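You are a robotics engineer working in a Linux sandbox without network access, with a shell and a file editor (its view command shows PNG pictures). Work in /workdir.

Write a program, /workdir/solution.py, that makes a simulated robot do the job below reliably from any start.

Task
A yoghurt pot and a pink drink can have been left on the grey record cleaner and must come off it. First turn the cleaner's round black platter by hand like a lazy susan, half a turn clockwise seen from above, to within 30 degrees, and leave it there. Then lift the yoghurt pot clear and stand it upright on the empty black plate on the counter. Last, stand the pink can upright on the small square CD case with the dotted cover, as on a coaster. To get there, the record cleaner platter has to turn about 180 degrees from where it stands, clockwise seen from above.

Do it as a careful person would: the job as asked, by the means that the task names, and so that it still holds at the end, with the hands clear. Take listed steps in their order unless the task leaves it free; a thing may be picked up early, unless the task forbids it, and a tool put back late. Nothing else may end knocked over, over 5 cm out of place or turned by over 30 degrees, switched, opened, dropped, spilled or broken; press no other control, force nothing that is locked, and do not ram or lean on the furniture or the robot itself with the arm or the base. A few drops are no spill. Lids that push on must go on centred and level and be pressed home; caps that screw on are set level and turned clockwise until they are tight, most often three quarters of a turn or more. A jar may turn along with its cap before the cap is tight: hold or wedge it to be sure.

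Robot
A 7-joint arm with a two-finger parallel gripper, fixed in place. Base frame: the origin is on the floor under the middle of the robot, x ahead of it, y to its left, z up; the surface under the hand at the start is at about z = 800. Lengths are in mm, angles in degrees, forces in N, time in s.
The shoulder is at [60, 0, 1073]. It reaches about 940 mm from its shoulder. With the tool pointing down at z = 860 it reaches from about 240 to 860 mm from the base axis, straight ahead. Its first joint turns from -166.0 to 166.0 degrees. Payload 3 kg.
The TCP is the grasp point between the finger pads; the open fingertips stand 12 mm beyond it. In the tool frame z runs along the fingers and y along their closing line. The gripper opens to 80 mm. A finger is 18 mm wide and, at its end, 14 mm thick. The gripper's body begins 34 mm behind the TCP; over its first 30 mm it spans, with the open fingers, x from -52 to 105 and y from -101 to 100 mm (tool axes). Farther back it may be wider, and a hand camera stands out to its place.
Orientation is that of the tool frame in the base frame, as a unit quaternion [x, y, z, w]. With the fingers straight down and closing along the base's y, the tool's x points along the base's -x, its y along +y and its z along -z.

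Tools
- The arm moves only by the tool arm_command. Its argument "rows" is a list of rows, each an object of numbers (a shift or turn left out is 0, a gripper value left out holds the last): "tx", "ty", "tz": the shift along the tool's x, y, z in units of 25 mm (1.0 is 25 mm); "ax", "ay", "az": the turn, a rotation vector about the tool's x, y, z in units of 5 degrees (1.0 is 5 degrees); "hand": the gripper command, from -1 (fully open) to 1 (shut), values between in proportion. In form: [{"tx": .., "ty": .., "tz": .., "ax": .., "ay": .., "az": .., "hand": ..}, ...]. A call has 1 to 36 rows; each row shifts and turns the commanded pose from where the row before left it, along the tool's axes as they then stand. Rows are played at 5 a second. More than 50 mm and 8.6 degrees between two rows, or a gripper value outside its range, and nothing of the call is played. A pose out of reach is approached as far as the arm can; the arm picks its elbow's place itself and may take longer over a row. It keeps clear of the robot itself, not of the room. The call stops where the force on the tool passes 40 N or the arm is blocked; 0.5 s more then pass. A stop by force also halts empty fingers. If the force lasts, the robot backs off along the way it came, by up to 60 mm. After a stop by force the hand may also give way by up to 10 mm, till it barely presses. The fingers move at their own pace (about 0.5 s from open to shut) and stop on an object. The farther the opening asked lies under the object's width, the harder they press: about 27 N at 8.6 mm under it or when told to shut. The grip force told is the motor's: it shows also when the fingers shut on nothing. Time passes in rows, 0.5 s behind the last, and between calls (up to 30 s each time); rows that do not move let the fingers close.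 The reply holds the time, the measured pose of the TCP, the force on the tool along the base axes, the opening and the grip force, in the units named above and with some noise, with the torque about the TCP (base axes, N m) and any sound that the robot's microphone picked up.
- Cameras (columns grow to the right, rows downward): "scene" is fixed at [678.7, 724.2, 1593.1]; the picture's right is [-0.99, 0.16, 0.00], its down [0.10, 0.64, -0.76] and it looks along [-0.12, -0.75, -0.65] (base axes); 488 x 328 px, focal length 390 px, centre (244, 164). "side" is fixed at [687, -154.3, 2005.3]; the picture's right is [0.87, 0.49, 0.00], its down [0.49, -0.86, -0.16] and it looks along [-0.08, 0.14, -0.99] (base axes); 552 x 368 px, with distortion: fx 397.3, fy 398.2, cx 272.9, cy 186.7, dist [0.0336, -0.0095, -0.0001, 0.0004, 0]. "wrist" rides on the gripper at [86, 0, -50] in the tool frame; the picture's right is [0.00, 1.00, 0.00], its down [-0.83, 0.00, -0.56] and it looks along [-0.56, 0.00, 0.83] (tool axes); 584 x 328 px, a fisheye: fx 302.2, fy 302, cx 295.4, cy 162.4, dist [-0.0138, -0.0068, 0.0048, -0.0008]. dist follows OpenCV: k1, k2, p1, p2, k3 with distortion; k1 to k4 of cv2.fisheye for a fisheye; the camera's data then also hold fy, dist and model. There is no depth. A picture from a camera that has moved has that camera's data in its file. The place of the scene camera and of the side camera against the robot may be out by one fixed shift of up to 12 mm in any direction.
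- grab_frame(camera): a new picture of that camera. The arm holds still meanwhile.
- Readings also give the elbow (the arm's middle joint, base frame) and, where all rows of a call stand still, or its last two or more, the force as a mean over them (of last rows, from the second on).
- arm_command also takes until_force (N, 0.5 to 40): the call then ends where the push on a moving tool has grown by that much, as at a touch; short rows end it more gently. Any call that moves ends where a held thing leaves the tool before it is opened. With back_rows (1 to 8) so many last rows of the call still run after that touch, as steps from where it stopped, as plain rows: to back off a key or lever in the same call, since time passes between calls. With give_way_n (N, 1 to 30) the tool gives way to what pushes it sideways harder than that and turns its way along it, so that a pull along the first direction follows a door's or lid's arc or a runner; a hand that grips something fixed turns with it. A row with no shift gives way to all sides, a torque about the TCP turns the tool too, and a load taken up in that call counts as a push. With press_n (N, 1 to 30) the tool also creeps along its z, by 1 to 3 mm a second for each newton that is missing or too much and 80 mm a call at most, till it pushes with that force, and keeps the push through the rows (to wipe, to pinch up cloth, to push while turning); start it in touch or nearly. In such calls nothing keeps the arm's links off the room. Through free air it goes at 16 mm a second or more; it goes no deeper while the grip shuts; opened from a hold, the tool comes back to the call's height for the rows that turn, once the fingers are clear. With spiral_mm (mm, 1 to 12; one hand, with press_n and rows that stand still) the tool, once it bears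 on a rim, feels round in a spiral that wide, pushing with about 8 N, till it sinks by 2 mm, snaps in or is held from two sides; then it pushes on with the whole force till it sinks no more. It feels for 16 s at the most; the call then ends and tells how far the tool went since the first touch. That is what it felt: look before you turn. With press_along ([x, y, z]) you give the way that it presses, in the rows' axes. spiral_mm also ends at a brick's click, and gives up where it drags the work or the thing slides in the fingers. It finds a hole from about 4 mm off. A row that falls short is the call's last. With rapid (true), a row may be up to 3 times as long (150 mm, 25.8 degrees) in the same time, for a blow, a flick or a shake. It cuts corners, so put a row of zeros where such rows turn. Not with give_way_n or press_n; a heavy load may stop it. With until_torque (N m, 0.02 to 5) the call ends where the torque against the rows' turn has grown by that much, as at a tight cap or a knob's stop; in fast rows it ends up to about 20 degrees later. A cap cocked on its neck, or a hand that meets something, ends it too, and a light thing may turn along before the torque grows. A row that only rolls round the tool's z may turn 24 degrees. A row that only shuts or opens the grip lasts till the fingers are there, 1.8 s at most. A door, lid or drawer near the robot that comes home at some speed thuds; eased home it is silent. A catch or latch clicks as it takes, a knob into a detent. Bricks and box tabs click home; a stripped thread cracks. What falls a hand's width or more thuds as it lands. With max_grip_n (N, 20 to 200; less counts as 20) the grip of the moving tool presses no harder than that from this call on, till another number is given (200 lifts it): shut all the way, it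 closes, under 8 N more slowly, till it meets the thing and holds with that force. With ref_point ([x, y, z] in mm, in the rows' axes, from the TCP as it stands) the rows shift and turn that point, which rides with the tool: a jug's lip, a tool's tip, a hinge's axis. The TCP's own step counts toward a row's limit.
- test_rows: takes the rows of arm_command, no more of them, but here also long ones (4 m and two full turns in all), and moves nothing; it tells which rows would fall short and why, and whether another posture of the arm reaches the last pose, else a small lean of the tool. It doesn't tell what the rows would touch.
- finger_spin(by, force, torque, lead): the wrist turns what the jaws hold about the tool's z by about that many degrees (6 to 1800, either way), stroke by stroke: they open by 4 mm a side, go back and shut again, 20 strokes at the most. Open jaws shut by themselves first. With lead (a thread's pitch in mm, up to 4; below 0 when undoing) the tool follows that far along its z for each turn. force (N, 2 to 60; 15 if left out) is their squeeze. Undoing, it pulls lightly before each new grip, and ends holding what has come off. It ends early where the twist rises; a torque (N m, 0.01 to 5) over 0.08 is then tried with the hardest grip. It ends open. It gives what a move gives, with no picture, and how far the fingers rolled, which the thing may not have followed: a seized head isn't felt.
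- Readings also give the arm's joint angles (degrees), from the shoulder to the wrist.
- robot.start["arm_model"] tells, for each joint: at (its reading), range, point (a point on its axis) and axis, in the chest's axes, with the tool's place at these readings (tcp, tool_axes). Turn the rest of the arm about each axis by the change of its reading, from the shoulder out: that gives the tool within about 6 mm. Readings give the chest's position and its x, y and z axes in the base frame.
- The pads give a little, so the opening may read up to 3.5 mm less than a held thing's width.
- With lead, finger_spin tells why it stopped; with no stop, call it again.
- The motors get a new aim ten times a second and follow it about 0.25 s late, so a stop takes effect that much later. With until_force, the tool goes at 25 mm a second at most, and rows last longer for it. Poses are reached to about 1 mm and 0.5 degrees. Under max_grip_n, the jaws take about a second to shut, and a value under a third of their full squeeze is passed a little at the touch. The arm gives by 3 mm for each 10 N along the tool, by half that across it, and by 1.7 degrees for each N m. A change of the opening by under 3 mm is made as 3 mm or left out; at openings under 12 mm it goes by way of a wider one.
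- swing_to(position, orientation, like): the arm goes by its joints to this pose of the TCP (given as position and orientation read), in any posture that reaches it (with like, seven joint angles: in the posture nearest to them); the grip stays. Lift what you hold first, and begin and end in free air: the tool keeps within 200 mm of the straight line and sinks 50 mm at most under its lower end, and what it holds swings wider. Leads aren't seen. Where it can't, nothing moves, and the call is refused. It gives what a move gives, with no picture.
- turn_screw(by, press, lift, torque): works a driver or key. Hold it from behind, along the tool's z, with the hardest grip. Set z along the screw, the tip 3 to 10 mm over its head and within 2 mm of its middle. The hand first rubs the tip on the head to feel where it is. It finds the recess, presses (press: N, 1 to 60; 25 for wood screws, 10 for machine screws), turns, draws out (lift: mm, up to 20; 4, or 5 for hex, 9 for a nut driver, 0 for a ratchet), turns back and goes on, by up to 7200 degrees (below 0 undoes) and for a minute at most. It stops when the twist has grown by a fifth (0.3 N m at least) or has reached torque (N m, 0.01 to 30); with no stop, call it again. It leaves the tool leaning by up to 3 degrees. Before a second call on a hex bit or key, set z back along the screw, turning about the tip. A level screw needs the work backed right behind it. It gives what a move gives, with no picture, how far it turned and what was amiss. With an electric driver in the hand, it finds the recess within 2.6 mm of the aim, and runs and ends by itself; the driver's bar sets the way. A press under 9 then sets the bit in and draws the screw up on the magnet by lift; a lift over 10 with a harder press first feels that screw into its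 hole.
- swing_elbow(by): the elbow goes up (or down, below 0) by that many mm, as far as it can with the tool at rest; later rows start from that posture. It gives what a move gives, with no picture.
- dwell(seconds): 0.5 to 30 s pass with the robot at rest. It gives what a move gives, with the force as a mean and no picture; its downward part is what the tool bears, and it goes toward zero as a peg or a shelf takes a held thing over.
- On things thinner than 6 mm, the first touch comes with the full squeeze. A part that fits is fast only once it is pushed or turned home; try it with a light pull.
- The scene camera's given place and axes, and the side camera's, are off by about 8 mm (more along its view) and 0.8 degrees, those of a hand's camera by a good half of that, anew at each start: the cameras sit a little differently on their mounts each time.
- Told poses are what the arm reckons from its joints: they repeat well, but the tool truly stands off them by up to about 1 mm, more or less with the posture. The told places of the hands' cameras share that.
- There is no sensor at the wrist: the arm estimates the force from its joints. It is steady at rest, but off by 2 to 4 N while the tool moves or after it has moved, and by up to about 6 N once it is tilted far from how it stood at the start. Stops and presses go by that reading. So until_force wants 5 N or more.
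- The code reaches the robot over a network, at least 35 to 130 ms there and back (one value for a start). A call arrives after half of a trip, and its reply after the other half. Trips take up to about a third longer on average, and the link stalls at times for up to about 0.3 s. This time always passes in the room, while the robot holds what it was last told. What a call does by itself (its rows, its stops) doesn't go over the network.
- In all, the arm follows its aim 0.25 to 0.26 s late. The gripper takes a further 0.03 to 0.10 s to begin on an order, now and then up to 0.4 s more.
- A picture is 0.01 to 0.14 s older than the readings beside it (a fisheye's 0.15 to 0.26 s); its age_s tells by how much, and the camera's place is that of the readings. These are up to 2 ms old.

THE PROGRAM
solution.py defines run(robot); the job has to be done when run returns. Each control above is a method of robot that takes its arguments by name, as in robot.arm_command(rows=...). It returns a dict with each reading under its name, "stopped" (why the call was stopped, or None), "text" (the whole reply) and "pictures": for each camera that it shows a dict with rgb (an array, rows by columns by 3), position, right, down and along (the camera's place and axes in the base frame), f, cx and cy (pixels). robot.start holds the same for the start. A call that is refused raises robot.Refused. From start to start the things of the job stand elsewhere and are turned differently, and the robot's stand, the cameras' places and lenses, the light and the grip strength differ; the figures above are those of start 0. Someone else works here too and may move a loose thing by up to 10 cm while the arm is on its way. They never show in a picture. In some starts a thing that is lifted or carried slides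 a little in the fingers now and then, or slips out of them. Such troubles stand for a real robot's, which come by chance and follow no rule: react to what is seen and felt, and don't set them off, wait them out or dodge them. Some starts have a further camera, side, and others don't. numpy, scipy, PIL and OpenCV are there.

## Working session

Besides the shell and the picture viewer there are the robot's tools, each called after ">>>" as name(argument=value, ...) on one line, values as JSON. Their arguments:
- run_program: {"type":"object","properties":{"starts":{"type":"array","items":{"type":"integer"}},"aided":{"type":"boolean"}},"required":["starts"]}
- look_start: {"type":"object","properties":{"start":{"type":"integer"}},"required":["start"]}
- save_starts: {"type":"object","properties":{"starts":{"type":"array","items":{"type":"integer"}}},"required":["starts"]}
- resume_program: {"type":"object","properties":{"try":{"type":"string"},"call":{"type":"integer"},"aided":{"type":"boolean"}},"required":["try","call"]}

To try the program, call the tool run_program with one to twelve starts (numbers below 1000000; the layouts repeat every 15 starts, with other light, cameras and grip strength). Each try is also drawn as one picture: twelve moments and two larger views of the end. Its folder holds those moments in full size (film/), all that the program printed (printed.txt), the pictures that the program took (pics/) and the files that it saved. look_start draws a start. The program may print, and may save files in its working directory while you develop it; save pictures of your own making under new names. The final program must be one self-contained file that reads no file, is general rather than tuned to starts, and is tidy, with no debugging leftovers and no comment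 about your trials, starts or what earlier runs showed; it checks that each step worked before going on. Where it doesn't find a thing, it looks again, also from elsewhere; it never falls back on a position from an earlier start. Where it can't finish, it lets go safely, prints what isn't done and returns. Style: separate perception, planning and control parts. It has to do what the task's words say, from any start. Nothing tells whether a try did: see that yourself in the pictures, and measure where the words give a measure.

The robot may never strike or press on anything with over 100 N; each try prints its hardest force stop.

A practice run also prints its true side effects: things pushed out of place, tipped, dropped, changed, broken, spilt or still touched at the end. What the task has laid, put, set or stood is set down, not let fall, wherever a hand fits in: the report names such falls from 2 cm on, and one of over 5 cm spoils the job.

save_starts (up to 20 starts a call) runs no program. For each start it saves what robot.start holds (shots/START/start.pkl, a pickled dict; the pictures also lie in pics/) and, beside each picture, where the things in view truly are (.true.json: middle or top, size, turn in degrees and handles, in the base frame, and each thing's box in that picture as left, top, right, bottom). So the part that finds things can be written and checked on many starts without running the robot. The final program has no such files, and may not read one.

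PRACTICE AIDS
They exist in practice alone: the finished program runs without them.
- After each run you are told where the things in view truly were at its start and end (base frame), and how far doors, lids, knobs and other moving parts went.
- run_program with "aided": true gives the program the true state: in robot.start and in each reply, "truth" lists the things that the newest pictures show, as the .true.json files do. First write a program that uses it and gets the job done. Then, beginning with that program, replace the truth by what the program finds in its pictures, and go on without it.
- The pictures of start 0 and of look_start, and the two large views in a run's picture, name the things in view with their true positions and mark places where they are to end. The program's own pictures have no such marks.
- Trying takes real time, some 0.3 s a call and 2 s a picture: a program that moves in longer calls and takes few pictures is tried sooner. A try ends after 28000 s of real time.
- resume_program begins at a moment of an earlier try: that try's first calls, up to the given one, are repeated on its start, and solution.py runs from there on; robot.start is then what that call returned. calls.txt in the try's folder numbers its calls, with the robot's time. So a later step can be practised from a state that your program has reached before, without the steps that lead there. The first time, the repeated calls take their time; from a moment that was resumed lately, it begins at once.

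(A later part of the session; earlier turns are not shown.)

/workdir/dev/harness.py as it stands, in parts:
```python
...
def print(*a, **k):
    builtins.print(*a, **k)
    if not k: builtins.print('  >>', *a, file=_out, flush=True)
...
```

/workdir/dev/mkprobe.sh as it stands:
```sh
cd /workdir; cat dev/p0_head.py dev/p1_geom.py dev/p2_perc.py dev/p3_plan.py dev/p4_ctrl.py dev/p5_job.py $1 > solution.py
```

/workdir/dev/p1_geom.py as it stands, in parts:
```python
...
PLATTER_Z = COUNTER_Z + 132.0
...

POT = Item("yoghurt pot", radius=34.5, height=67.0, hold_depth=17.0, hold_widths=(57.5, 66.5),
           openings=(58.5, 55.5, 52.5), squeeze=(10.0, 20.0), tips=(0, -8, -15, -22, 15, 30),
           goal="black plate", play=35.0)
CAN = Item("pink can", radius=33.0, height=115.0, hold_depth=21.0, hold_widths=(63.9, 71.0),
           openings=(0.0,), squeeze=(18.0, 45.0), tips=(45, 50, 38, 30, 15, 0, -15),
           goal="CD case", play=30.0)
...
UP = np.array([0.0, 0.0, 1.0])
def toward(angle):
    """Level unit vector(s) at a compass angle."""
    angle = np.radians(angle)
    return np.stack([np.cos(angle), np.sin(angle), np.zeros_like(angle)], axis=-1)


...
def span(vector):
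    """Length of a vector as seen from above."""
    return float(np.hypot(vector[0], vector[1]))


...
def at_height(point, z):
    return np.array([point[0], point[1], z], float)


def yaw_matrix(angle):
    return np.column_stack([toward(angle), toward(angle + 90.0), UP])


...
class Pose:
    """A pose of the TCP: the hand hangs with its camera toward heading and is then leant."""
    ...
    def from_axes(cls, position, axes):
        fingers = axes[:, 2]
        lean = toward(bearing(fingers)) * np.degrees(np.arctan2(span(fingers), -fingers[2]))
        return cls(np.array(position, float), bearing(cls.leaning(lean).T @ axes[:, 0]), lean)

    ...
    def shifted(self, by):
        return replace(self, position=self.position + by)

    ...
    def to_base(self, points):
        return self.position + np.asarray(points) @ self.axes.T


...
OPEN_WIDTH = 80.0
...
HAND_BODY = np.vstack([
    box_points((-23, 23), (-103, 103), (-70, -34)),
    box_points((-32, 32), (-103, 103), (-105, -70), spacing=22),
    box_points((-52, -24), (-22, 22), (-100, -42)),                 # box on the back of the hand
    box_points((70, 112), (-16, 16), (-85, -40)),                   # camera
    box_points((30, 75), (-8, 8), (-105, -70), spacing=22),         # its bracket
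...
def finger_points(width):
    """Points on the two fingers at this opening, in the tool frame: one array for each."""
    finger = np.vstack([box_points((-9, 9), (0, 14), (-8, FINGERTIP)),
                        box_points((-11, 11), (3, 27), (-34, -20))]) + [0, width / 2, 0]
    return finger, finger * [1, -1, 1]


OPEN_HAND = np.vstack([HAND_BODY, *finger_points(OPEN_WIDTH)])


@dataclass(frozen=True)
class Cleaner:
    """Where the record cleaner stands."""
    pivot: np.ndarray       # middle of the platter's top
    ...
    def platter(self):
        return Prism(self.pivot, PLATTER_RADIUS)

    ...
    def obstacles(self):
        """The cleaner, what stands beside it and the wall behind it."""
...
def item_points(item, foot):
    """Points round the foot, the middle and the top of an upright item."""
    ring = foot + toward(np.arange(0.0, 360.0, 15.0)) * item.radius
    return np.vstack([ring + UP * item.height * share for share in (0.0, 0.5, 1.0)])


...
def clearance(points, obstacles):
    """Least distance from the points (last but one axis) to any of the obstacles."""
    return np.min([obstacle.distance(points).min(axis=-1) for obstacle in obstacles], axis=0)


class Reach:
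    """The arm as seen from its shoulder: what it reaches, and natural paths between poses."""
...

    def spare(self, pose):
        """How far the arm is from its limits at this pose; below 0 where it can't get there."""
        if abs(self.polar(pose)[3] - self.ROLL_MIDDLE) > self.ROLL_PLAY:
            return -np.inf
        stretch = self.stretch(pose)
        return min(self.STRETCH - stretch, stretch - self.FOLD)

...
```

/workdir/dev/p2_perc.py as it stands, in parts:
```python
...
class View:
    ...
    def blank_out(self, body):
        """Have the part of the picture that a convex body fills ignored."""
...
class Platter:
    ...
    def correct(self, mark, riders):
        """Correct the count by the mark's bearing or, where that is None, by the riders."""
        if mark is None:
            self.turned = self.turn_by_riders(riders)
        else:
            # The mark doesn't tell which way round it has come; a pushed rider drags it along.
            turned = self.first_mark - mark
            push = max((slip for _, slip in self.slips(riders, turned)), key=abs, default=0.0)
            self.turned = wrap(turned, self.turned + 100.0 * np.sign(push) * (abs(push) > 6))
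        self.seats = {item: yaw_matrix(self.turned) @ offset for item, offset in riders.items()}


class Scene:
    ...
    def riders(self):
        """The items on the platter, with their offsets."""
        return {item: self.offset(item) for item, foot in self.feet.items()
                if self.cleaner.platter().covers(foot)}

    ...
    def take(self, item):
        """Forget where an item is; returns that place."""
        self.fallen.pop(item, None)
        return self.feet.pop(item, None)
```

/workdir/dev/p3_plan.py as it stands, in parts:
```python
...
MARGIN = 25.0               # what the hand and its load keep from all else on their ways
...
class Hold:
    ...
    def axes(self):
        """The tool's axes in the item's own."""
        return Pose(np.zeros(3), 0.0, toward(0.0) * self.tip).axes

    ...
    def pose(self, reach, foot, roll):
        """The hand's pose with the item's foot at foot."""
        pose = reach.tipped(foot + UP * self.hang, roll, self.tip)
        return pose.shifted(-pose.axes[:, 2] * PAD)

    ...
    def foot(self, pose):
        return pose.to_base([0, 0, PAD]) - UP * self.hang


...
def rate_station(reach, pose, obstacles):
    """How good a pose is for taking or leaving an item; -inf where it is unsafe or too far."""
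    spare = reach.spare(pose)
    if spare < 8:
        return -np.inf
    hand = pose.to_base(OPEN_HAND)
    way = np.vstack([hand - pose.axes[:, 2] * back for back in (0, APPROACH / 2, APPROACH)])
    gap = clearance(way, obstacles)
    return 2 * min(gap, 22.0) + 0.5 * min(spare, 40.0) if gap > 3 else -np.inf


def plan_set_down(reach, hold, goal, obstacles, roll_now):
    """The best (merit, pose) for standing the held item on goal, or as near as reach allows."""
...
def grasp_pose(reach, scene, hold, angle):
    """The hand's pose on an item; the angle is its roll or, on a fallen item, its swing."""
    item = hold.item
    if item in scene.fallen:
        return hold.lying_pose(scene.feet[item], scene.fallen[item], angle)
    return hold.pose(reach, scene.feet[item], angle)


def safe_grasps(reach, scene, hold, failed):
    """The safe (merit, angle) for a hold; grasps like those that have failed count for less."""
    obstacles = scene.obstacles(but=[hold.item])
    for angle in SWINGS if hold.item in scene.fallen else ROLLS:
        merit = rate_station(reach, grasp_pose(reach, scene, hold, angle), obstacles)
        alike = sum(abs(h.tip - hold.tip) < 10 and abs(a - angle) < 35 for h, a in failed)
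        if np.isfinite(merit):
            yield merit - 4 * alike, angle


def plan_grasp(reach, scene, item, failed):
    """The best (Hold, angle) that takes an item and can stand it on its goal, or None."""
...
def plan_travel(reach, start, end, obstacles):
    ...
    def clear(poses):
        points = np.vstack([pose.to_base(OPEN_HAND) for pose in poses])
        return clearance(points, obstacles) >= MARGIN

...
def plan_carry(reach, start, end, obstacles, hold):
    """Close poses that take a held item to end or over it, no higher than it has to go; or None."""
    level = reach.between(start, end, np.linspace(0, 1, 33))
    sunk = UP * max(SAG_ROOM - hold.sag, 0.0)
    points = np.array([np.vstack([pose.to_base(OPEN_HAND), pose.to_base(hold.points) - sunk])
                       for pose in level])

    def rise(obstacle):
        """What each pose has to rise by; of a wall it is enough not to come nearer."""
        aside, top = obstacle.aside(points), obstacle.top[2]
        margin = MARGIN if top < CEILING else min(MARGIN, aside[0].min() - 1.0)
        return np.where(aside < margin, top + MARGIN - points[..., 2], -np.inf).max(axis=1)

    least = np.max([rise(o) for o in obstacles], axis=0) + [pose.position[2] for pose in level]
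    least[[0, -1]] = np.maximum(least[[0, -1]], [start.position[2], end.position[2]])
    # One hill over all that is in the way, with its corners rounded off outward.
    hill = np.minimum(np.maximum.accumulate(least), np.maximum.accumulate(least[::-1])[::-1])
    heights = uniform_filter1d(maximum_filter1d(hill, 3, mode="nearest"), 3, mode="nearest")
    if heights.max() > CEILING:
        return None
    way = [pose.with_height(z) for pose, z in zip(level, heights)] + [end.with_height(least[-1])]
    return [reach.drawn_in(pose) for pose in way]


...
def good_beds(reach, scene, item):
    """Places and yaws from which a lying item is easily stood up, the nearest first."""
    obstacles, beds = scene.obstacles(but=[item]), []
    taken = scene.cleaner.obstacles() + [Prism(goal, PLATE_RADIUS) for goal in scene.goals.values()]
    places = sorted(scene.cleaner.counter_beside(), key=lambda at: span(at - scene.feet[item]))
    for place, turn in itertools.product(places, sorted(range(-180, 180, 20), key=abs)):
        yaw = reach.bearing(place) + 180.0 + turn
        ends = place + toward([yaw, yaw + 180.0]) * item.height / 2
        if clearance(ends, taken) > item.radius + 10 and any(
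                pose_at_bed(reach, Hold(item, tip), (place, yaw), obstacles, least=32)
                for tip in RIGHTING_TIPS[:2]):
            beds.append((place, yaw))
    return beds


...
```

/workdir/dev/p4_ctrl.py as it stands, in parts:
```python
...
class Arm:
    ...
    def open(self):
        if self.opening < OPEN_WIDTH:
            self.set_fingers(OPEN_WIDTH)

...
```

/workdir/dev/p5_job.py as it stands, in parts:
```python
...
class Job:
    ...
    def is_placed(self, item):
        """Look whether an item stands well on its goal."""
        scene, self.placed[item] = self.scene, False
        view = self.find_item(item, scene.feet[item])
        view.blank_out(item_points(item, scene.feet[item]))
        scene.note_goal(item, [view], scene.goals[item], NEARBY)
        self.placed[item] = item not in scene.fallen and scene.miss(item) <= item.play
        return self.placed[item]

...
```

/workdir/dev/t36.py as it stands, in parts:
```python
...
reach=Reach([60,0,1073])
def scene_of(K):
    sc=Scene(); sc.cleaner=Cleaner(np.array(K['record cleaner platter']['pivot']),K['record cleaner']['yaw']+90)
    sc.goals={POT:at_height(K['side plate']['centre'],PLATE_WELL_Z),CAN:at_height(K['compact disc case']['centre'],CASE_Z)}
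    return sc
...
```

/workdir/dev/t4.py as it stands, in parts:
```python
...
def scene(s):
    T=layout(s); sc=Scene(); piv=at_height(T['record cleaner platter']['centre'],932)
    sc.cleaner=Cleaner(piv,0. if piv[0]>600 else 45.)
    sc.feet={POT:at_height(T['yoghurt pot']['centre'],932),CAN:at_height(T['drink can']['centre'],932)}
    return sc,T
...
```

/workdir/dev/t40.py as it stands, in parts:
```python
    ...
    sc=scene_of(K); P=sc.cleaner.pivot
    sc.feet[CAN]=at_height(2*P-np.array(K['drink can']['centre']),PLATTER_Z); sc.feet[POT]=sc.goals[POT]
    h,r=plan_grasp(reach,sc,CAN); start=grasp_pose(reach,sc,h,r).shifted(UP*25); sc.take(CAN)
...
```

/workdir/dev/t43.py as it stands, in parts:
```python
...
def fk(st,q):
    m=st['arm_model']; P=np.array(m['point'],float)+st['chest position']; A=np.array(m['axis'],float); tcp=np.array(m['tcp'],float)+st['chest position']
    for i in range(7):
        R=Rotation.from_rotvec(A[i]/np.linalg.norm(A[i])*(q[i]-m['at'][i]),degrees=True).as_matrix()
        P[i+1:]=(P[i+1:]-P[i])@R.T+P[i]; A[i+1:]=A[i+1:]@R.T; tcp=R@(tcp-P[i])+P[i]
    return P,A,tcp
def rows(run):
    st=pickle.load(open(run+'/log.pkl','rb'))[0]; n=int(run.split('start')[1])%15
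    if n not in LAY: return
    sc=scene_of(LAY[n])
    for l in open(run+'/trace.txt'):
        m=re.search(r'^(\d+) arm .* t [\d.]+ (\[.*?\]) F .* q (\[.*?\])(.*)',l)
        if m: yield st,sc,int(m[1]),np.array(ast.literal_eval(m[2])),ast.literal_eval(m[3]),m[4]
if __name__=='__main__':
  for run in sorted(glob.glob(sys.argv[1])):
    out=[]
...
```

```bash
cd /workdir && python3 - <<'E'
def sub(path, old, new):
    s=open(path).read(); assert s.count(old)==1,(path,old,s.count(old)); open(path,'w').write(s.replace(old,new))
sub('dev/p1_geom.py','''OPEN_HAND = np.vstack([HAND_BODY, *finger_points(OPEN_WIDTH)])
''','''OPEN_HAND = np.vstack([HAND_BODY, *finger_points(OPEN_WIDTH)])
# The forearm's end, with room to spare: a drum along the axis (z) about which the wrist bends.
WRIST_DRUM = np.vstack([toward(np.arange(0.0, 360.0, 20.0)) * radius + UP * along
                        for along, radius in ((-60, 45), (-30, 65), (10, 65), (50, 65), (90, 65),
                                              (120, 60), (140, 40))])
''')
sub('dev/p1_geom.py','''    def spare(self, pose):
        """How far the arm''','''    def outline(self, pose):
        """Points on the open hand and on the forearm's end at this pose."""
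        fingers = pose.axes[:, 2]
        bend = np.cross(pose.position - self.shoulder, fingers)
        bend /= np.linalg.norm(bend)
        inward = np.cross(bend, fingers)
        wrist = pose.position - self.WRIST_BACK * fingers + self.WRIST_ASIDE * inward
        return np.vstack([pose.to_base(OPEN_HAND), wrist + WRIST_DRUM @ [fingers, inward, bend]])

    def spare(self, pose):
        """How far the arm''')
sub('dev/p3_plan.py','''    hand = pose.to_base(OPEN_HAND)
    way =''','''    hand = reach.outline(pose)
    way =''')
sub('dev/p3_plan.py','''        points = np.vstack([pose.to_base(OPEN_HAND) for pose in poses])
        return clearance(points, obstacles) >= MARGIN''','''        return clearance(np.vstack([reach.outline(pose) for pose in poses]), obstacles) >= MARGIN''')
sub('dev/p3_plan.py','''np.vstack([pose.to_base(OPEN_HAND), pose.to_base(hold.points) - sunk])''','''np.vstack([reach.outline(pose), pose.to_base(hold.points) - sunk])''')
sub('dev/p3_plan.py','''        if np.isfinite(merit):
            yield merit - 4 * alike, angle''','''        if np.isfinite(merit) and failed.count((hold, angle)) < 2:
            yield merit - 4 * alike, angle''')
sub('dev/p3_plan.py','''    """Places and yaws from which a lying item is easily stood up, the nearest first."""''','''    """Other places, with yaws, from which a lying item is easily stood up; the nearest first."""''')
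sub('dev/p3_plan.py','''itertools.product(places, sorted''','''itertools.product(places[2:], sorted''')
sub('dev/p2_perc.py','''        self.seats = {item: yaw_matrix(self.turned) @ offset for item, offset in riders.items()}
''','''        self.seats = {}
        self.seat(riders)

    def seat(self, riders):
        """Note the seats of those riders that have none."""
        for item, offset in riders.items():
            self.seats.setdefault(item, yaw_matrix(self.turned) @ offset)
''')
sub('dev/p5_job.py','''        view.blank_out(item_points(item, scene.feet[item]))
''','''        self.platter.seat(scene.riders())
        view.blank_out(item_points(item, scene.feet[item]))
''')
E
cat > dev/t44.py <<'E'
# the modelled wrist against the true one, and its clearance along the carries
src=open('dev/t43.py').read(); exec(src.split("if __name__=='__main__':\n  for run")[0])
ew=[];ea=[]
for run in glob.glob('runs/03[34]*'):
    for st,sc,call,pos,q,txt in rows(run):
        P,A,tcp=fk(st,q)
        if P[5][2]>1100: continue
        f=A[6]; pose=Pose.from_axes(tcp,np.column_stack([A[5],np.cross(f,A[5]),f]))
        d=Reach(np.add(st['chest position'],st['arm_model']['point'][1])).outline(pose)[-len(WRIST_DRUM):].reshape(7,-1,3).mean(1)
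        ax=(d[-1]-d[0])/200; W=d[2]-10*ax
        ew.append(np.linalg.norm(W-P[5])); ea.append(np.linalg.norm(d[-2]-(P[5]+A[5]*120)))
print(len(ew),np.percentile(ew,[50,90,100]).round(),np.percentile(ea,[50,90,100]).round())
for n,K in sorted(LAY.items()):
    sc=scene_of(K); P=sc.cleaner.pivot; line=''
    for item,name in ((POT,'yoghurt pot'),(CAN,'drink can')): sc.feet[item]=at_height(2*P-np.array(K[name]['centre']),PLATTER_Z)
    for item in (POT,CAN):
        h,r=plan_grasp(reach,sc,item,[]); start=grasp_pose(reach,sc,h,r).shifted(UP*25); sc.take(item)
        m,p=plan_set_down(reach,h,sc.goals[item],sc.obstacles(),r)
        way=plan_carry(reach,start,p.shifted(UP*25-toward(p.heading)*100 if h.tip>20 else UP*130),sc.obstacles(),h)
        line+=f' | tip{h.tip} roll{r:.0f} merit{m:.0f} short{span(h.foot(p)-sc.goals[item]):.0f}'
        if item is CAN: line+=' '+str([int(h.foot(q)[2]-800) for q in way[::2]])
        sc.feet[item]=sc.goals[item]
    print(n,line)
E
python3 dev/t44.py; time python3 dev/t42.py 100
```

```text
99 [11. 24. 35.] [18. 41. 59.]
0  | tip0 roll0 merit64 short0 | tip45 roll-180 merit64 short0 [175, 175, 175, 195, 205, 205, 205, 155, 102, 87, 87, 87, 87, 87, 87, 72, 42]
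1  | tip-8 roll0 merit56 short0 | tip45 roll-180 merit64 short0 [175, 175, 175, 185, 205, 205, 205, 205, 187, 131, 87, 87, 87, 87, 87, 87, 87]
2  | tip0 roll0 merit64 short0 | tip45 roll-180 merit64 short0 [175, 175, 175, 185, 205, 205, 205, 205, 148, 87, 87, 87, 87, 87, 87, 87, 57]
3  | tip-8 roll0 merit64 short0 | tip45 roll-180 merit64 short0 [175, 185, 205, 222, 222, 187, 138, 96, 87, 87, 87, 87, 87, 87, 72, 42, 42]
5  | tip0 roll15 merit62 short0 | tip45 roll-180 merit64 short0 [175, 175, 185, 205, 205, 205, 205, 170, 112, 89, 87, 87, 87, 87, 87, 87, 57]
6  | tip-8 roll0 merit57 short0 | tip45 roll-180 merit64 short0 [175, 175, 175, 185, 205, 205, 205, 205, 170, 110, 83, 62, 44, 42, 42, 42, 42]
7  | tip0 roll0 merit64 short0 | tip45 roll-180 merit51 short0 [175, 175, 185, 205, 205, 205, 205, 187, 129, 80, 62, 45, 43, 43, 43, 43, 43]
8  | tip0 roll30 merit64 short0 | tip45 roll-180 merit64 short0 [175, 175, 195, 205, 205, 205, 187, 138, 102, 88, 88, 88, 88, 88, 88, 88, 88]
9  | tip-8 roll0 merit64 short0 | tip45 roll-180 merit64 short0 [175, 175, 175, 195, 205, 205, 205, 170, 109, 87, 87, 87, 87, 87, 72, 42, 42]
10  | tip0 roll0 merit64 short0 | tip45 roll-180 merit64 short0 [175, 175, 175, 195, 205, 205, 205, 205, 170, 109, 87, 87, 87, 87, 87, 87, 87]
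11  | tip0 roll0 merit64 short0 | tip45 roll-180 merit64 short0 [175, 175, 175, 185, 205, 205, 205, 205, 148, 87, 87, 87, 87, 87, 87, 72, 42]
12  | tip0 roll0 merit64 short0 | tip45 roll-180 merit64 short0 [175, 175, 185, 205, 205, 205, 205, 155, 102, 88, 88, 88, 88, 88, 88, 88, 58]
13  | tip0 roll0 merit64 short0 | tip45 roll-180 merit64 short0 [175, 175, 175, 175, 185, 205, 205, 205, 205, 148, 87, 87, 87, 87, 87, 87, 87]
14  | tip0 roll0 merit64 short0 | tip45 roll-180 merit64 short0 [175, 175, 175, 185, 205, 205, 205, 187, 112, 89, 87, 87, 87, 87, 87, 57, 42]
nobed 24 12 18
nobed 38 12 24
nobed 80 12 19
{'n': 100, 'direct': 18, 'shift': 49, 'nobed': 3, 'noway': 0, 'no2': 0} t [1.4 1.8 2.3] d [ 43. 177. 356.]
{(-75, True): 7, (-90, True): 8, (60, False): 2, (-90, False): 6, (90, True): 10, (60, True): 1, (75, False): 3, (-75, False): 2, (90, False): 6, (75, True): 4}
real	1m48.561s
user	1m48.701s
sys	0m0.040s
```

```bash
cd /workdir && bash build.sh dev drop && awk 'length>100' dev/p[0-5]_*.py; cat build.sh
```

```text
cd /workdir; cat dev/p0_head.py dev/p1_geom.py dev/p2_perc.py dev/p3_plan.py dev/p4_ctrl.py dev/p5_job.py > solution.py
[ "$1" = dev ] && cat dev/harness.py >> solution.py
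[ -n "$2" ] && cat dev/$2.py >> solution.py
python3 -c "import runpy; runpy.run_path('solution.py')"
```

>>> run_program(starts=[403,400,402,405,500,503], aided=true)

```text
start 403: the program ran to its end; ended at 243 s after 83 calls; force stops 0; side effects: soda can tipped; soda can was dropped, not set down; drink can was let fall 5 cm into its place; picture: runs/035_start403/film.png
truly, at the start (base frame, mm): record cleaner platter middle [409.0, 607.0, 924.0], turned to 0.0 degrees (shut 0.0, open 360.0); yoghurt pot middle [372.0, 689.0, 966.0], turned 111.0 degrees; side plate middle [361.0, 163.0, 810.0], turned 45.0 degrees; drink can middle [400.0, 563.0, 989.0], turned -48.0 degrees; compact disc case middle [916.0, 195.0, 805.0], turned -37.0 degrees; record cleaner vacuum button middle [375.0, 403.0, 913.0], slid to -0.0 (shut 0.0, open 2.0); record cleaner fluid button middle [403.0, 375.0, 913.0], slid to -0.0 (shut 0.0, open 2.0); record cleaner turn button middle [431.0, 346.0, 913.0], slid to -0.0 (shut 0.0, open 2.0); record cleaner power button middle [460.0, 318.0, 913.0], slid to -0.0 (shut 0.0, open 2.0); record cleaner velvet lips middle [542.0, 421.0, 935.0], slid to -0.0 (shut 0.0, open 4.0); record cleaner suction arm middle [587.0, 466.0, 948.0], turned to 0.0 degrees (shut 0.0, open 50.0)
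truly, at the end (base frame, mm): record cleaner platter middle [409.0, 607.0, 924.0], turned to 0.3 degrees (shut 0.0, open 360.0); yoghurt pot middle [372.0, 689.0, 966.0], turned 111.0 degrees; side plate middle [361.0, 163.0, 810.0], turned 45.0 degrees; drink can middle [855.0, 97.0, 833.0], turned 1.0 degrees; compact disc case middle [918.0, 196.0, 805.0], turned -37.0 degrees; disc polisher crank middle [571.0, 125.0, 850.0], turned to 0.0 degrees (shut 0.0, open 360.0); disc polisher lid middle [657.0, 218.0, 842.0], turned to -0.0 degrees (shut 0.0, open 105.0); disc polisher middle [622.0, 184.0, 820.0], turned -45.0 degrees; disc middle [651.0, -99.0, 801.0], turned 29.0 degrees; record cleaner power button middle [460.0, 318.0, 913.0], slid to -0.0 (shut 0.0, open 2.0); record cleaner velvet lips middle [542.0, 421.0, 935.0], slid to -0.0 (shut 0.0, open 4.0); record cleaner suction arm middle [587.0, 466.0, 948.0], turned to 0.0 degrees (shut 0.0, open 50.0); record cleaner turn button middle [431.0, 346.0, 913.0], slid to -0.0 (shut 0.0, open 2.0)
truly, parts that move: record cleaner platter turns from 0 (shut) to 360 (open) degrees: 0 at the start, 0 to 0.3 on the way, 0.3 at the end; record cleaner vacuum button slides from 0 (shut) to 2 (open) mm: -0 at the start, -0 to -0 on the way, -0 at the end; record cleaner fluid button slides from 0 (shut) to 2 (open) mm: -0 at the start, -0 to -0 on the way, -0 at the end; record cleaner turn button slides from 0 (shut) to 2 (open) mm: -0 at the start, -0 to -0 on the way, -0 at the end; record cleaner power button slides from 0 (shut) to 2 (open) mm: -0 at the start, -0 to -0 on the way, -0 at the end; record cleaner velvet lips slides from 0 (shut) to 4 (open) mm: -0 at the start, -0 to -0 on the way, -0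 at the end; record cleaner suction arm turns from 0 (shut) to 50 (open) degrees: 0 at the start, 0 to 0 on the way, 0 at the end; disc polisher lid turns from 0 (shut) to 105 (open) degrees: -0 at the start, -0 to -0 on the way, -0 at the end
Setback: practice drop.
Setback: the pink can is not where it was.
Setback: the pink can is not where it was.
Setback: the pink can is not where it was.
Setback: the pink can is not where it was.
Setback: the pink can is not where it was.
Setback: the pink can is not where it was.
Setback: the pink can is not where it was.
Setback: the arm was stopped (stopped in row 36: the held thing left the tool; the commanded pose is now the measured one).
Setback: the arm was stopped (stopped in row 8: the held thing left the tool; the commanded pose is now the measured one).
Setback: the pink can could not be stood on the CD case.
Not done: stand the pink can on the CD case.

start 400: the program ran to its end; ended at 97 s after 47 calls; force stops 0; side effects: soda can tipped; soda can was dropped, not set down; drink can was let fall 13 cm into its place; picture: runs/035_start400/film.png
truly, at the start (base frame, mm): record cleaner platter middle [373.0, 713.0, 924.0], turned to 0.0 degrees (shut 0.0, open 360.0); yoghurt pot middle [444.0, 745.0, 966.0], turned -29.0 degrees; side plate middle [252.0, 334.0, 810.0], turned -127.0 degrees; drink can middle [307.0, 682.0, 989.0], turned -42.0 degrees; compact disc case middle [852.0, 317.0, 805.0], turned -44.0 degrees; record cleaner fluid button middle [368.0, 481.0, 913.0], slid to -0.0 (shut 0.0, open 2.0); record cleaner turn button middle [396.0, 453.0, 913.0], slid to -0.0 (shut 0.0, open 2.0); record cleaner vacuum button middle [339.0, 509.0, 913.0], slid to -0.0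 (shut 0.0, open 2.0); record cleaner power button middle [424.0, 424.0, 913.0], slid to -0.0 (shut 0.0, open 2.0); record cleaner velvet lips middle [506.0, 528.0, 935.0], slid to -0.0 (shut 0.0, open 4.0); record cleaner suction arm middle [551.0, 573.0, 948.0], turned to 0.0 degrees (shut 0.0, open 50.0)
truly, at the end (base frame, mm): record cleaner platter middle [373.0, 713.0, 924.0], turned to 16.4 degrees (shut 0.0, open 360.0); yoghurt pot middle [450.0, 724.0, 966.0], turned -45.0 degrees; side plate middle [252.0, 334.0, 810.0], turned -127.0 degrees; drink can middle [523.0, 614.0, 943.0], turned -38.0 degrees; compact disc case middle [852.0, 317.0, 805.0], turned -44.0 degrees; record cleaner suction arm middle [551.0, 573.0, 948.0], turned to 0.0 degrees (shut 0.0, open 50.0); record cleaner velvet lips middle [506.0, 528.0, 935.0], slid to -0.0 (shut 0.0, open 4.0); record cleaner power button middle [424.0, 424.0, 913.0], slid to -0.0 (shut 0.0, open 2.0); record cleaner turn button middle [396.0, 453.0, 913.0], slid to -0.0 (shut 0.0, open 2.0); record cleaner fluid button middle [368.0, 481.0, 913.0], slid to -0.0 (shut 0.0, open 2.0); record cleaner vacuum button middle [339.0, 509.0, 913.0], slid to -0.0 (shut 0.0, open 2.0); record cleaner middle [396.0, 665.0, 867.0], turned -45.0 degrees; record cleaner plug middle [622.0, 820.0, 940.0], turned -45.0 degrees; disc polisher lid middle [621.0, 324.0, 842.0], turned to -0.0 degrees (shut 0.0, open 105.0); record cleaner cord middle [589.0, 808.0, 836.0]; disc polisher middle [587.0, 290.0, 820.0], turned -45.0 degrees
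truly, parts that move: record cleaner platter turns from 0 (shut) to 360 (open) degrees: 0 at the start, 0 to 16.4 on the way, 16.4 at the end; record cleaner fluid button slides from 0 (shut) to 2 (open) mm: -0 at the start, -0 to -0 on the way, -0 at the end; record cleaner turn button slides from 0 (shut) to 2 (open) mm: -0 at the start, -0 to -0 on the way, -0 at the end; record cleaner vacuum button slides from 0 (shut) to 2 (open) mm: -0 at the start, -0 to -0 on the way, -0 at the end; record cleaner power button slides from 0 (shut) to 2 (open) mm: -0 at the start, -0 to -0 on the way, -0 at the end; record cleaner velvet lips slides from 0 (shut) to 4 (open) mm: -0 at the start, -0 to -0 on the way, -0 at the end; record cleaner suction arm turns from 0 (shut) to 50 (open) degrees: 0 at the start, 0 to 0 on the way, 0 at the end; disc polisher crank turns from 0 (shut) to 360 (open) degrees: 0 at the start, 0 to 0 on the way, 0 at the end
Setback: the arm was stopped (stopped in row 12: the held thing left the tool; the commanded pose is now the measured one).
Setback: the pink can can't be reached.
Setback: the pink can can't be reached.
Setback: the pink can can't be reached.
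Setback: the pink can can't be reached.
Setback: the pink can can't be reached.
Setback: the pink can can't be reached.
Setback: the pink can can't be reached.
Setback: the pink can can't be reached.
Setback: the pink can can't be reached.
Setback: the pink can could not be stood on the CD case.
Not done: stand the pink can on the CD case.

start 402: the program ran to its end; ended at 190 s after 73 calls; force stops 0; side effects: none; picture: runs/035_start402/film.png
truly, at the start (base frame, mm): record cleaner platter middle [338.0, 748.0, 924.0], turned to -0.0 degrees (shut 0.0, open 360.0); yoghurt pot middle [418.0, 807.0, 966.0], turned 120.0 degrees; side plate middle [228.0, 346.0, 810.0], turned 139.0 degrees; drink can middle [271.0, 736.0, 989.0], turned -52.0 degrees; compact disc case middle [738.0, 228.0, 805.0], turned -13.0 degrees; record cleaner power button middle [389.0, 460.0, 913.0], slid to -0.0 (shut 0.0, open 2.0); record cleaner turn button middle [361.0, 488.0, 913.0], slid to -0.0 (shut 0.0, open 2.0); record cleaner fluid button middle [332.0, 516.0, 913.0], slid to -0.0 (shut 0.0, open 2.0); disc polisher crank middle [500.0, 266.0, 850.0], turned to 0.0 degrees (shut 0.0, open 360.0); record cleaner vacuum button middle [304.0, 544.0, 913.0], slid to -0.0 (shut 0.0, open 2.0); record cleaner velvet lips middle [471.0, 563.0, 935.0], slid to -0.0 (shut 0.0, open 4.0); disc polisher middle [552.0, 325.0, 820.0], turned -45.0 degrees
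truly, at the end (base frame, mm): record cleaner platter middle [338.0, 748.0, 924.0], turned to -0.2 degrees (shut 0.0, open 360.0); yoghurt pot middle [418.0, 807.0, 966.0], turned 120.0 degrees; side plate middle [228.0, 346.0, 810.0], turned 139.0 degrees; drink can middle [738.0, 231.0, 868.0], turned 83.0 degrees; compact disc case middle [738.0, 228.0, 805.0], turned -13.0 degrees; disc polisher crank middle [500.0, 266.0, 850.0], turned to 0.0 degrees (shut 0.0, open 360.0); disc polisher lid middle [586.0, 360.0, 842.0], turned to -0.0 degrees (shut 0.0, open 105.0); disc polisher middle [552.0, 325.0, 820.0], turned -45.0 degrees; disc middle [580.0, 42.0, 801.0], turned 29.0 degrees; record cleaner power button middle [389.0, 460.0, 913.0], slid to -0.0 (shut 0.0, open 2.0)
truly, parts that move: record cleaner platter turns from 0 (shut) to 360 (open) degrees: -0 at the start, -0.2 to -0 on the way, -0.2 at the end; record cleaner power button slides from 0 (shut) to 2 (open) mm: -0 at the start, -0 to -0 on the way, -0 at the end; record cleaner turn button slides from 0 (shut) to 2 (open) mm: -0 at the start, -0 to -0 on the way, -0 at the end; record cleaner fluid button slides from 0 (shut) to 2 (open) mm: -0 at the start, -0 to -0 on the way, -0 at the end; disc polisher crank turns from 0 (shut) to 360 (open) degrees: 0 at the start, 0 to 0 on the way, 0 at the end; record cleaner vacuum button slides from 0 (shut) to 2 (open) mm: -0 at the start, -0 to -0 on the way, -0 at the end; record cleaner velvet lips slides from 0 (shut) to 4 (open) mm: -0 at the start, -0 to -0 on the way, -0 at the end; record cleaner suction arm turns from 0 (shut) to 50 (open) degrees: 0 at the start, 0 to 0 on the way, 0 at the end
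Setback: practice drop.
Setback: the pink can is not where it was.
Done; the platter has turned by 180 degrees.

start 405: the program ran to its end; ended at 199 s after 66 calls; force stops 0; side effects: soda can tipped; picture: runs/035_start405/film.png
truly, at the start (base frame, mm): record cleaner platter middle [768.0, 290.0, 924.0], turned to -0.0 degrees (shut 0.0, open 360.0); yoghurt pot middle [795.0, 314.0, 966.0], turned 90.0 degrees; side plate middle [418.0, 166.0, 810.0], turned -175.0 degrees; drink can middle [682.0, 283.0, 989.0], turned 21.0 degrees; compact disc case middle [614.0, -391.0, 805.0], turned -122.0 degrees; disc polisher crank middle [542.0, -165.0, 850.0], turned to 0.0 degrees (shut 0.0, open 360.0); record cleaner power button middle [600.0, 50.0, 913.0], slid to -0.0 (shut 0.0, open 2.0); record cleaner turn button middle [600.0, 90.0, 913.0], slid to -0.0 (shut 0.0, open 2.0); record cleaner fluid button middle [600.0, 130.0, 913.0], slid to -0.0 (shut 0.0, open 2.0); disc polisher middle [620.0, -160.0, 820.0], turned -90.0 degrees
truly, at the end (base frame, mm): record cleaner platter middle [768.0, 290.0, 924.0], turned to 0.8 degrees (shut 0.0, open 360.0); yoghurt pot middle [795.0, 314.0, 966.0], turned 89.0 degrees; side plate middle [418.0, 166.0, 810.0], turned -175.0 degrees; drink can middle [748.0, -386.0, 833.0], turned -164.0 degrees; compact disc case middle [614.0, -391.0, 805.0], turned -122.0 degrees; disc polisher lid middle [669.0, -160.0, 842.0], turned to -0.0 degrees (shut 0.0, open 105.0); disc polisher crank middle [542.0, -165.0, 850.0], turned to 0.0 degrees (shut 0.0, open 360.0); disc polisher middle [620.0, -160.0, 820.0], turned -90.0 degrees; disc middle [440.0, -380.0, 801.0], turned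 -16.0 degrees
truly, parts that move: record cleaner platter turns from 0 (shut) to 360 (open) degrees: -0 at the start, -0 to 1 on the way, 0.8 at the end; disc polisher crank turns from 0 (shut) to 360 (open) degrees: 0 at the start, 0 to 0 on the way, 0 at the end; record cleaner power button slides from 0 (shut) to 2 (open) mm: -0 at the start, -0 to -0 on the way, -0 at the end; record cleaner turn button slides from 0 (shut) to 2 (open) mm: -0 at the start, -0 to -0 on the way, -0 at the end; record cleaner fluid button slides from 0 (shut) to 2 (open) mm: -0 at the start, -0 to -0 on the way, -0 at the end; record cleaner vacuum button slides from 0 (shut) to 2 (open) mm: -0 at the start, -0 to -0 on the way, -0 at the end; record cleaner suction arm turns from 0 (shut) to 50 (open) degrees: 0 at the start, 0 to 0 on the way, 0 at the end; record cleaner velvet lips slides from 0 (shut) to 4 (open) mm: -0 at the start, -0 to -0 on the way, -0 at the end
Setback: practice drop.
Setback: the pink can is not where it was.
Setback: the pink can is not where it was.
Setback: the pink can is not where it was.
Setback: the pink can is not where it was.
Setback: the pink can is not where it was.
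Setback: the pink can is not where it was.
Setback: the pink can is not where it was.
Setback: the pink can is not where it was.
Setback: the pink can is not where it was.
Setback: the pink can could not be stood on the CD case.
Not done: stand the pink can on the CD case.

start 500: the program ran to its end; ended at 119 s after 51 calls; force stops 0; side effects: none; picture: runs/035_start500/film.png
truly, at the start (base frame, mm): record cleaner platter middle [768.0, 240.0, 924.0], turned to -0.0 degrees (shut 0.0, open 360.0); yoghurt pot middle [819.0, 233.0, 966.0], turned 71.0 degrees; side plate middle [395.0, 31.0, 810.0], turned -100.0 degrees; drink can middle [721.0, 298.0, 989.0], turned -1.0 degrees; compact disc case middle [760.0, -428.0, 805.0], turned 167.0 degrees; record cleaner power button middle [600.0, 0.0, 913.0], slid to -0.0 (shut 0.0, open 2.0); record cleaner turn button middle [600.0, 40.0, 913.0], slid to -0.0 (shut 0.0, open 2.0); record cleaner fluid button middle [600.0, 80.0, 913.0], slid to -0.0 (shut 0.0, open 2.0); record cleaner vacuum button middle [600.0, 120.0, 913.0], slid to -0.0 (shut 0.0, open 2.0); record cleaner velvet lips middle [731.0, 15.0, 935.0], slid to -0.0 (shut 0.0, open 4.0); disc polisher crank middle [542.0, -215.0, 850.0], turned to 0.0 degrees (shut 0.0, open 360.0)
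truly, at the end (base frame, mm): record cleaner platter middle [768.0, 240.0, 924.0], turned to -0.1 degrees (shut 0.0, open 360.0); yoghurt pot middle [819.0, 233.0, 966.0], turned 71.0 degrees; side plate middle [395.0, 31.0, 810.0], turned -100.0 degrees; drink can middle [759.0, -430.0, 868.0], turned 67.0 degrees; compact disc case middle [760.0, -428.0, 805.0], turned 167.0 degrees; disc polisher lid middle [669.0, -210.0, 842.0], turned to -0.0 degrees (shut 0.0, open 105.0); disc polisher middle [620.0, -210.0, 820.0], turned -90.0 degrees; disc polisher crank middle [542.0, -215.0, 850.0], turned to 0.0 degrees (shut 0.0, open 360.0); disc middle [440.0, -430.0, 801.0], turned -16.0 degrees
truly, parts that move: record cleaner platter turns from 0 (shut) to 360 (open) degrees: -0 at the start, -0.1 to -0 on the way, -0.1 at the end; record cleaner power button slides from 0 (shut) to 2 (open) mm: -0 at the start, -0 to -0 on the way, -0 at the end; record cleaner turn button slides from 0 (shut) to 2 (open) mm: -0 at the start, -0 to -0 on the way, -0 at the end; record cleaner fluid button slides from 0 (shut) to 2 (open) mm: -0 at the start, -0 to -0 on the way, -0 at the end; record cleaner vacuum button slides from 0 (shut) to 2 (open) mm: -0 at the start, -0 to -0 on the way, -0 at the end; record cleaner velvet lips slides from 0 (shut) to 4 (open) mm: -0 at the start, -0 to -0 on the way, -0 at the end; disc polisher crank turns from 0 (shut) to 360 (open) degrees: 0 at the start, 0 to 0 on the way, 0 at the end; record cleaner suction arm turns from 0 (shut) to 50 (open) degrees: 0 at the start, 0 to 0 on the way, 0 at the end
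Setback: practice drop.
Done; the platter has turned by 180 degrees.

start 503: the program ran to its end; ended at 178 s after 68 calls; force stops 0; side effects: none; picture: runs/035_start503/film.png
truly, at the start (base frame, mm): record cleaner platter middle [338.0, 748.0, 924.0], turned to -0.0 degrees (shut 0.0, open 360.0); yoghurt pot middle [383.0, 785.0, 966.0], turned -50.0 degrees; side plate middle [175.0, 402.0, 810.0], turned 125.0 degrees; drink can middle [261.0, 770.0, 989.0], turned -42.0 degrees; compact disc case middle [769.0, 266.0, 805.0], turned -94.0 degrees; record cleaner turn button middle [361.0, 488.0, 913.0], slid to -0.0 (shut 0.0, open 2.0); record cleaner power button middle [389.0, 460.0, 913.0], slid to -0.0 (shut 0.0, open 2.0); record cleaner fluid button middle [332.0, 516.0, 913.0], slid to -0.0 (shut 0.0, open 2.0); record cleaner vacuum button middle [304.0, 544.0, 913.0], slid to -0.0 (shut 0.0, open 2.0); record cleaner velvet lips middle [471.0, 563.0, 935.0], slid to -0.0 (shut 0.0, open 4.0)
truly, at the end (base frame, mm): record cleaner platter middle [338.0, 748.0, 924.0], turned to -0.2 degrees (shut 0.0, open 360.0); yoghurt pot middle [383.0, 785.0, 966.0], turned -49.0 degrees; side plate middle [175.0, 402.0, 810.0], turned 125.0 degrees; drink can middle [773.0, 268.0, 868.0], turned 75.0 degrees; compact disc case middle [769.0, 266.0, 805.0], turned -94.0 degrees; disc polisher crank middle [500.0, 266.0, 850.0], turned to 0.0 degrees (shut 0.0, open 360.0); disc polisher lid middle [586.0, 360.0, 842.0], turned to -0.0 degrees (shut 0.0, open 105.0); disc polisher middle [552.0, 325.0, 820.0], turned -45.0 degrees; disc middle [580.0, 42.0, 801.0], turned 29.0 degrees; record cleaner power button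 middle [389.0, 460.0, 913.0], slid to -0.0 (shut 0.0, open 2.0); record cleaner velvet lips middle [471.0, 563.0, 935.0], slid to -0.0 (shut 0.0, open 4.0)
truly, parts that move: record cleaner platter turns from 0 (shut) to 360 (open) degrees: -0 at the start, -0.2 to -0 on the way, -0.2 at the end; record cleaner turn button slides from 0 (shut) to 2 (open) mm: -0 at the start, -0 to -0 on the way, -0 at the end; record cleaner power button slides from 0 (shut) to 2 (open) mm: -0 at the start, -0 to -0 on the way, -0 at the end; record cleaner fluid button slides from 0 (shut) to 2 (open) mm: -0 at the start, -0 to -0 on the way, -0 at the end; record cleaner vacuum button slides from 0 (shut) to 2 (open) mm: -0 at the start, -0 to -0 on the way, -0 at the end; record cleaner velvet lips slides from 0 (shut) to 4 (open) mm: -0 at the start, -0 to -0 on the way, -0 at the end; record cleaner suction arm turns from 0 (shut) to 50 (open) degrees: 0 at the start, 0 to 0 on the way, 0 at the end; disc polisher lid turns from 0 (shut) to 105 (open) degrees: -0 at the start, -0 to -0 on the way, -0 at the end
Setback: practice drop.
Done; the platter has turned by 180 degrees.
```

```bash
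cd /workdir && for s in 405 403; do echo == $s; sed -n '/practice drop/,$p' runs/035_start$s/trace.txt | grep -v "sight_can\|sight_case" | cut -c1-150 | awk '!/sight_lying_can/ || $2>0.8' | head -n 48; done; echo; grep -v sight_ runs/035_start400/trace.txt | sed -n '20,34p' | cut -c1-200;  grep "sight_lying" runs/035_start400/trace.txt | awk '$2>=1' | tail -n 1
```

```text
== 405
  >> Setback: practice drop.
28 arm 13  t 70.8 [693.4, -411.4, 1069.6] F [-1.4, 0.4, 0.5] w 80.0 gf 0.2 q [-17, 44, -21, 58, 1, 80, -94]  
29 look wrist
      TRUE platter 0.8
      TRUE drink can [682.0, 283.0, 989.0] -> [748.0, -386.0, 833.0] tilt 90
    sight_lying_can 1.38 [748.0, -386.0, 800.0] 286 err [-0.1, -0.1]
  ## shift (-90, True, 0.0, array([ 809., -349.,  800.]), 95)
30 arm 13  t 77.8 [738.5, -351.6, 963.3] F [-0.9, 0.7, -0.1] w 80.0 gf 0.0 q [-23, 47, -7, 63, 5, 70, -135]  
31 look wrist
    sight_lying_can 0.88 [744.0, -390.0, 800.0] 277 err [-4.2, -4.2]
  >> Setback: the pink can is not where it was.
32 arm 13  t 81.9 [692.6, -412.1, 1070.0] F [-1.5, 1.3, -0.8] w 80.0 gf 0.0 q [-17, 44, -22, 57, 2, 80, -95]  
33 look wrist
    sight_lying_can 1.38 [748.0, -386.0, 800.0] 286 err [0.2, -0.1]
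  ## shift (90, True, 0.0, array([ 809., -349.,  800.]), 95)
34 arm 25  t 91.3 [738.6, -351.2, 962.9] F [-0.6, 1.0, -0.4] w 80.0 gf 0.1 q [-7, 52, -35, 63, 28, 73, 35]  
35 look wrist
    sight_lying_can 0.81 [746.0, -397.0, 800.0] 278 err [-1.8, -11.0]
  >> Setback: the pink can is not where it was.
36 arm 9  t 94.5 [712.5, -317.4, 1069.8] F [0.1, -0.4, -0.8] w 80.0 gf 0.2 q [-11, 45, -33, 57, 34, 93, 51]  
37 look wrist
    sight_lying_can 1.37 [747.0, -386.0, 800.0] 286 err [-1.3, -0.3]
  ## shift (-90, True, 0.0, array([ 759., -350.,  800.]), 113)
38 arm 33  t 105.8 [737.3, -350.6, 963.2] F [-0.4, 0.1, -0.8] w 80.0 gf 0.2 q [-21, 47, -10, 64, 8, 70, -137]  
39 look wrist
    sight_lying_can 0.92 [744.0, -390.0, 800.0] 277 err [-3.9, -4.4]
  >> Setback: the pink can is not where it was.
40 arm 13  t 110.0 [692.6, -413.1, 1069.9] F [-0.5, 0.4, 0.6] w 80.0 gf 0.1 q [-16, 44, -23, 57, 2, 80, -94]  
41 look wrist
    sight_lying_can 1.38 [748.0, -386.0, 800.0] 286 err [0.2, -0.1]
  ## shift (90, True, 0.0, array([ 809., -349.,  800.]), 95)
42 arm 25  t 119.3 [737.8, -351.4, 964.1] F [0.8, -0.1, 0.3] w 80.0 gf 0.0 q [-6, 52, -36, 63, 29, 73, 35]  
43 look wrist
  >> Setback: the pink can is not where it was.
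44 arm 9  t 122.6 [712.7, -318.0, 1069.7] F [-1.0, 0.2, 1.6] w 80.0 gf 0.1 q [-11, 45, -34, 56, 34, 93, 50]  
45 look wrist
    sight_lying_can 1.38 [748.0, -386.0, 800.0] 286 err [0.4, -0.1]
  ## shift (-90, True, -10.0, array([ 809., -349.,  800.]), 95)
46 arm 33  t 133.8 [728.3, -354.4, 962.2] F [-1.0, 0.1, 0.5] w 80.0 gf 0.1 q [-23, 40, -8, 78, 15, 56, -143]  
47 look wrist
  >> Setback: the pink can is not where it was.
48 arm 13  t 137.8 [693.5, -411.8, 1070.0] F [-0.7, 0.2, -1.2] w 80.0 gf 0.1 q [-14, 44, -26, 58, 4, 80, -96]  
49 look wrist
    sight_lying_can 1.38 [748.0, -386.0, 800.0] 286 err [-0.1, -0.1]
  ## shift (90, True, -10.0, array([ 809., -349.,  800.]), 95)
50 arm 25  t 147.4 [727.5, -354.1, 962.6] F [-0.7, 0.1, -0.2] w 80.0 gf 0.1 q [-4, 46, -36, 76, 37, 62, 27]  
51 look wrist
  >> Setback: the pink can is not where it was.
== 403
  >> Setback: practice drop.
28 arm 14  t 70.7 [767.1, 111.0, 1071.4] F [-0.1, 0.2, 2.0] w 79.4 gf 0.1 q [32, 18, -24, 109, 16, 21, -191]  
29 look wrist
      TRUE drink can [400.0, 563.0, 989.0] -> [830.0, 99.0, 833.0] tilt 90
    sight_lying_can 1.39 [830.0, 98.0, 800.0] 327 err [-0.1, -0.9]
    sight_lying_can 0.89 [934.0, 9.0, 845.0] 231 err [104.3, -89.8]
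    sight_lying_can 1.34 [830.0, 98.0, 805.0] 327 err [-0.4, -0.6]
30 arm 19  t 80.4 [812.5, 65.7, 1068.3] F [0.1, -0.5, 1.6] w 79.4 gf 0.0 q [31, 49, -43, 57, 17, 81, -101]  
31 look wrist
    sight_lying_can 1.38 [831.0, 100.0, 800.0] 327 err [1.2, 0.9]
  ## shift (-90, True, 0.0, array([778.,  70., 800.]), 186)
32 arm 13  t 87.7 [800.7, 119.1, 964.8] F [1.1, 0.8, 1.8] w 79.4 gf 0.0 q [28, 46, -28, 70, 22, 69, -147]  
33 look wrist
  >> Setback: the pink can is not where it was.
34 arm 14  t 92.1 [788.1, 94.5, 1070.6] F [-0.8, -0.1, 0.1] w 79.4 gf 0.2 q [30, 21, -24, 104, 19, 23, -193]  
35 look wrist
    sight_lying_can 1.38 [829.0, 98.0, 800.0] 327 err [-0.6, -0.7]
  ## shift (90, True, 0.0, array([778.,  70., 800.]), 186)
36 arm 36  t 103.2 [799.9, 118.1, 963.4] F [0.0, 1.5, 0.8] w 79.4 gf 0.0 q [41, 56, -54, 68, 44, 76, 23]  
37 swi 0 {'position': [799.9, 118.1, 963.4], 'orientation': [0.284, 0.959, 0.001, 0.001], 'like': [9.053729122662217, 0.0, 0.0, 68.3, 0.0, 75.5, 23.3]
38 look wrist
  >> Setback: the pink can is not where it was.
39 arm 10  t 109.0 [773.2, 134.6, 1069.5] F [0.4, 1.2, 1.9] w 79.4 gf 0.0 q [6, 41, 2, 57, 11, 89, 60]  
40 look wrist
    sight_lying_can 1.34 [829.0, 98.0, 800.0] 327 err [-0.7, -0.8]
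  ## shift (-75, True, 0.0, array([778.,  70., 800.]), 166)
41 arm 33  t 119.6 [786.3, 127.8, 961.7] F [-0.9, 0.8, 1.0] w 79.4 gf 0.1 q [-6, 36, 22, 88, -31, 51, -117]  
42 look wrist
  >> Setback: the pink can is not where it was.
43 arm 12  t 123.7 [786.4, 92.6, 1070.3] F [-0.8, 0.3, 0.7] w 79.4 gf 0.0 q [-26, 24, 36, 104, -28, 24, -161]  
44 look wrist
    sight_lying_can 1.37 [830.0, 98.0, 800.0] 327 err [-0.2, -0.6]
  ## shift (-90, True, 0.0, array([778.,  70., 800.]), 186)
45 arm 14  t 130.4 [799.1, 117.9, 964.8] F [0.0, 1.2, 0.6] w 79.4 gf 0.1 q [-9, 46, 27, 70, -20, 68, -129]  
46 look wrist
  >> Setback: the pink can is not where it was.
47 arm 13  t 134.5 [787.3, 93.1, 1070.0] F [0.5, -0.3, 0.0] w 79.4 gf 0.1 q [-26, 24, 36, 104, -28, 24, -161]  
48 look wrist
    sight_lying_can 1.38 [830.0, 98.0, 800.0] 327 err [-0.1, -0.7]
  ## shift (90, True, 0.0, array([778.,  70., 800.]), 186)
49 arm 36  t 145.6 [798.8, 118.4, 963.7] F [0.5, 0.4, 1.1] w 79.4 gf 0.1 q [11, 43, -2, 71, 2, 66, 41]  
50 look wrist
  >> Setback: the pink can is not where it was.
51 arm 10  t 149.1 [773.9, 134.4, 1070.2] F [-0.8, 0.4, 1.3] w 79.4 gf 0.0 q [8, 41, -1, 57, 13, 89, 59]  
52 look wrist
    sight_lying_can 1.32 [830.0, 98.0, 800.0] 327 err [-0.1, -0.9]
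  ## shift (-75, True, 0.0, array([778.,  70., 800.]), 166)
53 arm 33  t 159.7 [786.2, 126.4, 962.5] F [-0.3, 0.8, 1.8] w 79.4 gf 0.0 q [-4, 36, 20, 88, -29, 51, -119]  

19 arm 5  t 44.5 [293.7, 644.8, 1067.0] F [1.2, 0.3, 3.2] w 80.0 gf 0.0 q [73, 12, -3, 123, 4, 0, -182]  
20 arm 11 {'until_force': 8.0} t 47.3 [307.0, 681.4, 1028.7] F [0.8, -0.9, 2.4] w 80.0 gf 0.1 q [72, 22, -1, 115, 3, -2, -182]  
21 arm 4 {'max_grip_n': 45.0} t 48.8 [306.6, 681.0, 1028.2] F [1.2, -1.4, 3.2] w 65.6 gf 26.0 q [72, 22, -2, 115, 2, -2, -182]  
22 arm 7  t 50.7 [307.4, 681.1, 1053.6] F [1.5, -1.6, -1.5] w 65.6 gf 25.8 q [72, 19, -2, 115, 2, 1, -181]  
  ## tip at [799. 185. 800.] heading 330
23 arm 28  t 54.0 [563.8, 541.8, 1126.1] F [0.4, -0.8, 2.2] w 0.0 gf 19.9 q [60, 20, -16, 92, 9, 42, -168] stopped in row 12: the held thing left the tool 
  >> Setback: the arm was stopped (stopped in row 12: the held thing left the tool; the commanded pose is now the measured one).
24 arm 4 {'max_grip_n': 20.0} t 55.8 [563.7, 542.0, 1125.9] F [0.6, -0.7, 2.0] w 80.0 gf 0.0 q [60, 20, -16, 92, 9, 42, -168]  
25 arm 9  t 58.1 [535.0, 511.1, 1181.5] F [1.8, 2.2, 1.2] w 80.0 gf 0.1 q [60, 8, -14, 105, 3, 34, -182]  
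26 look wrist
      TRUE platter 16.4
      TRUE yoghurt pot [444.0, 745.0, 966.0] -> [450.0, 724.0, 966.0] tilt 0
      TRUE drink can [307.0, 682.0, 989.0] -> [523.0, 614.0, 943.0] tilt 90
27 arm 19  t 66.4 [580.9, 486.5, 1179.0] F [2.9, 0.2, 1.1] w 80.0 gf 0.1 q [63, 34, -26, 58, 1, 89, -96]  
28 look wrist
    sight_lying_can 1.17 [524.0, 614.0, 910.0] 414 err [1.0, -0.4]
```

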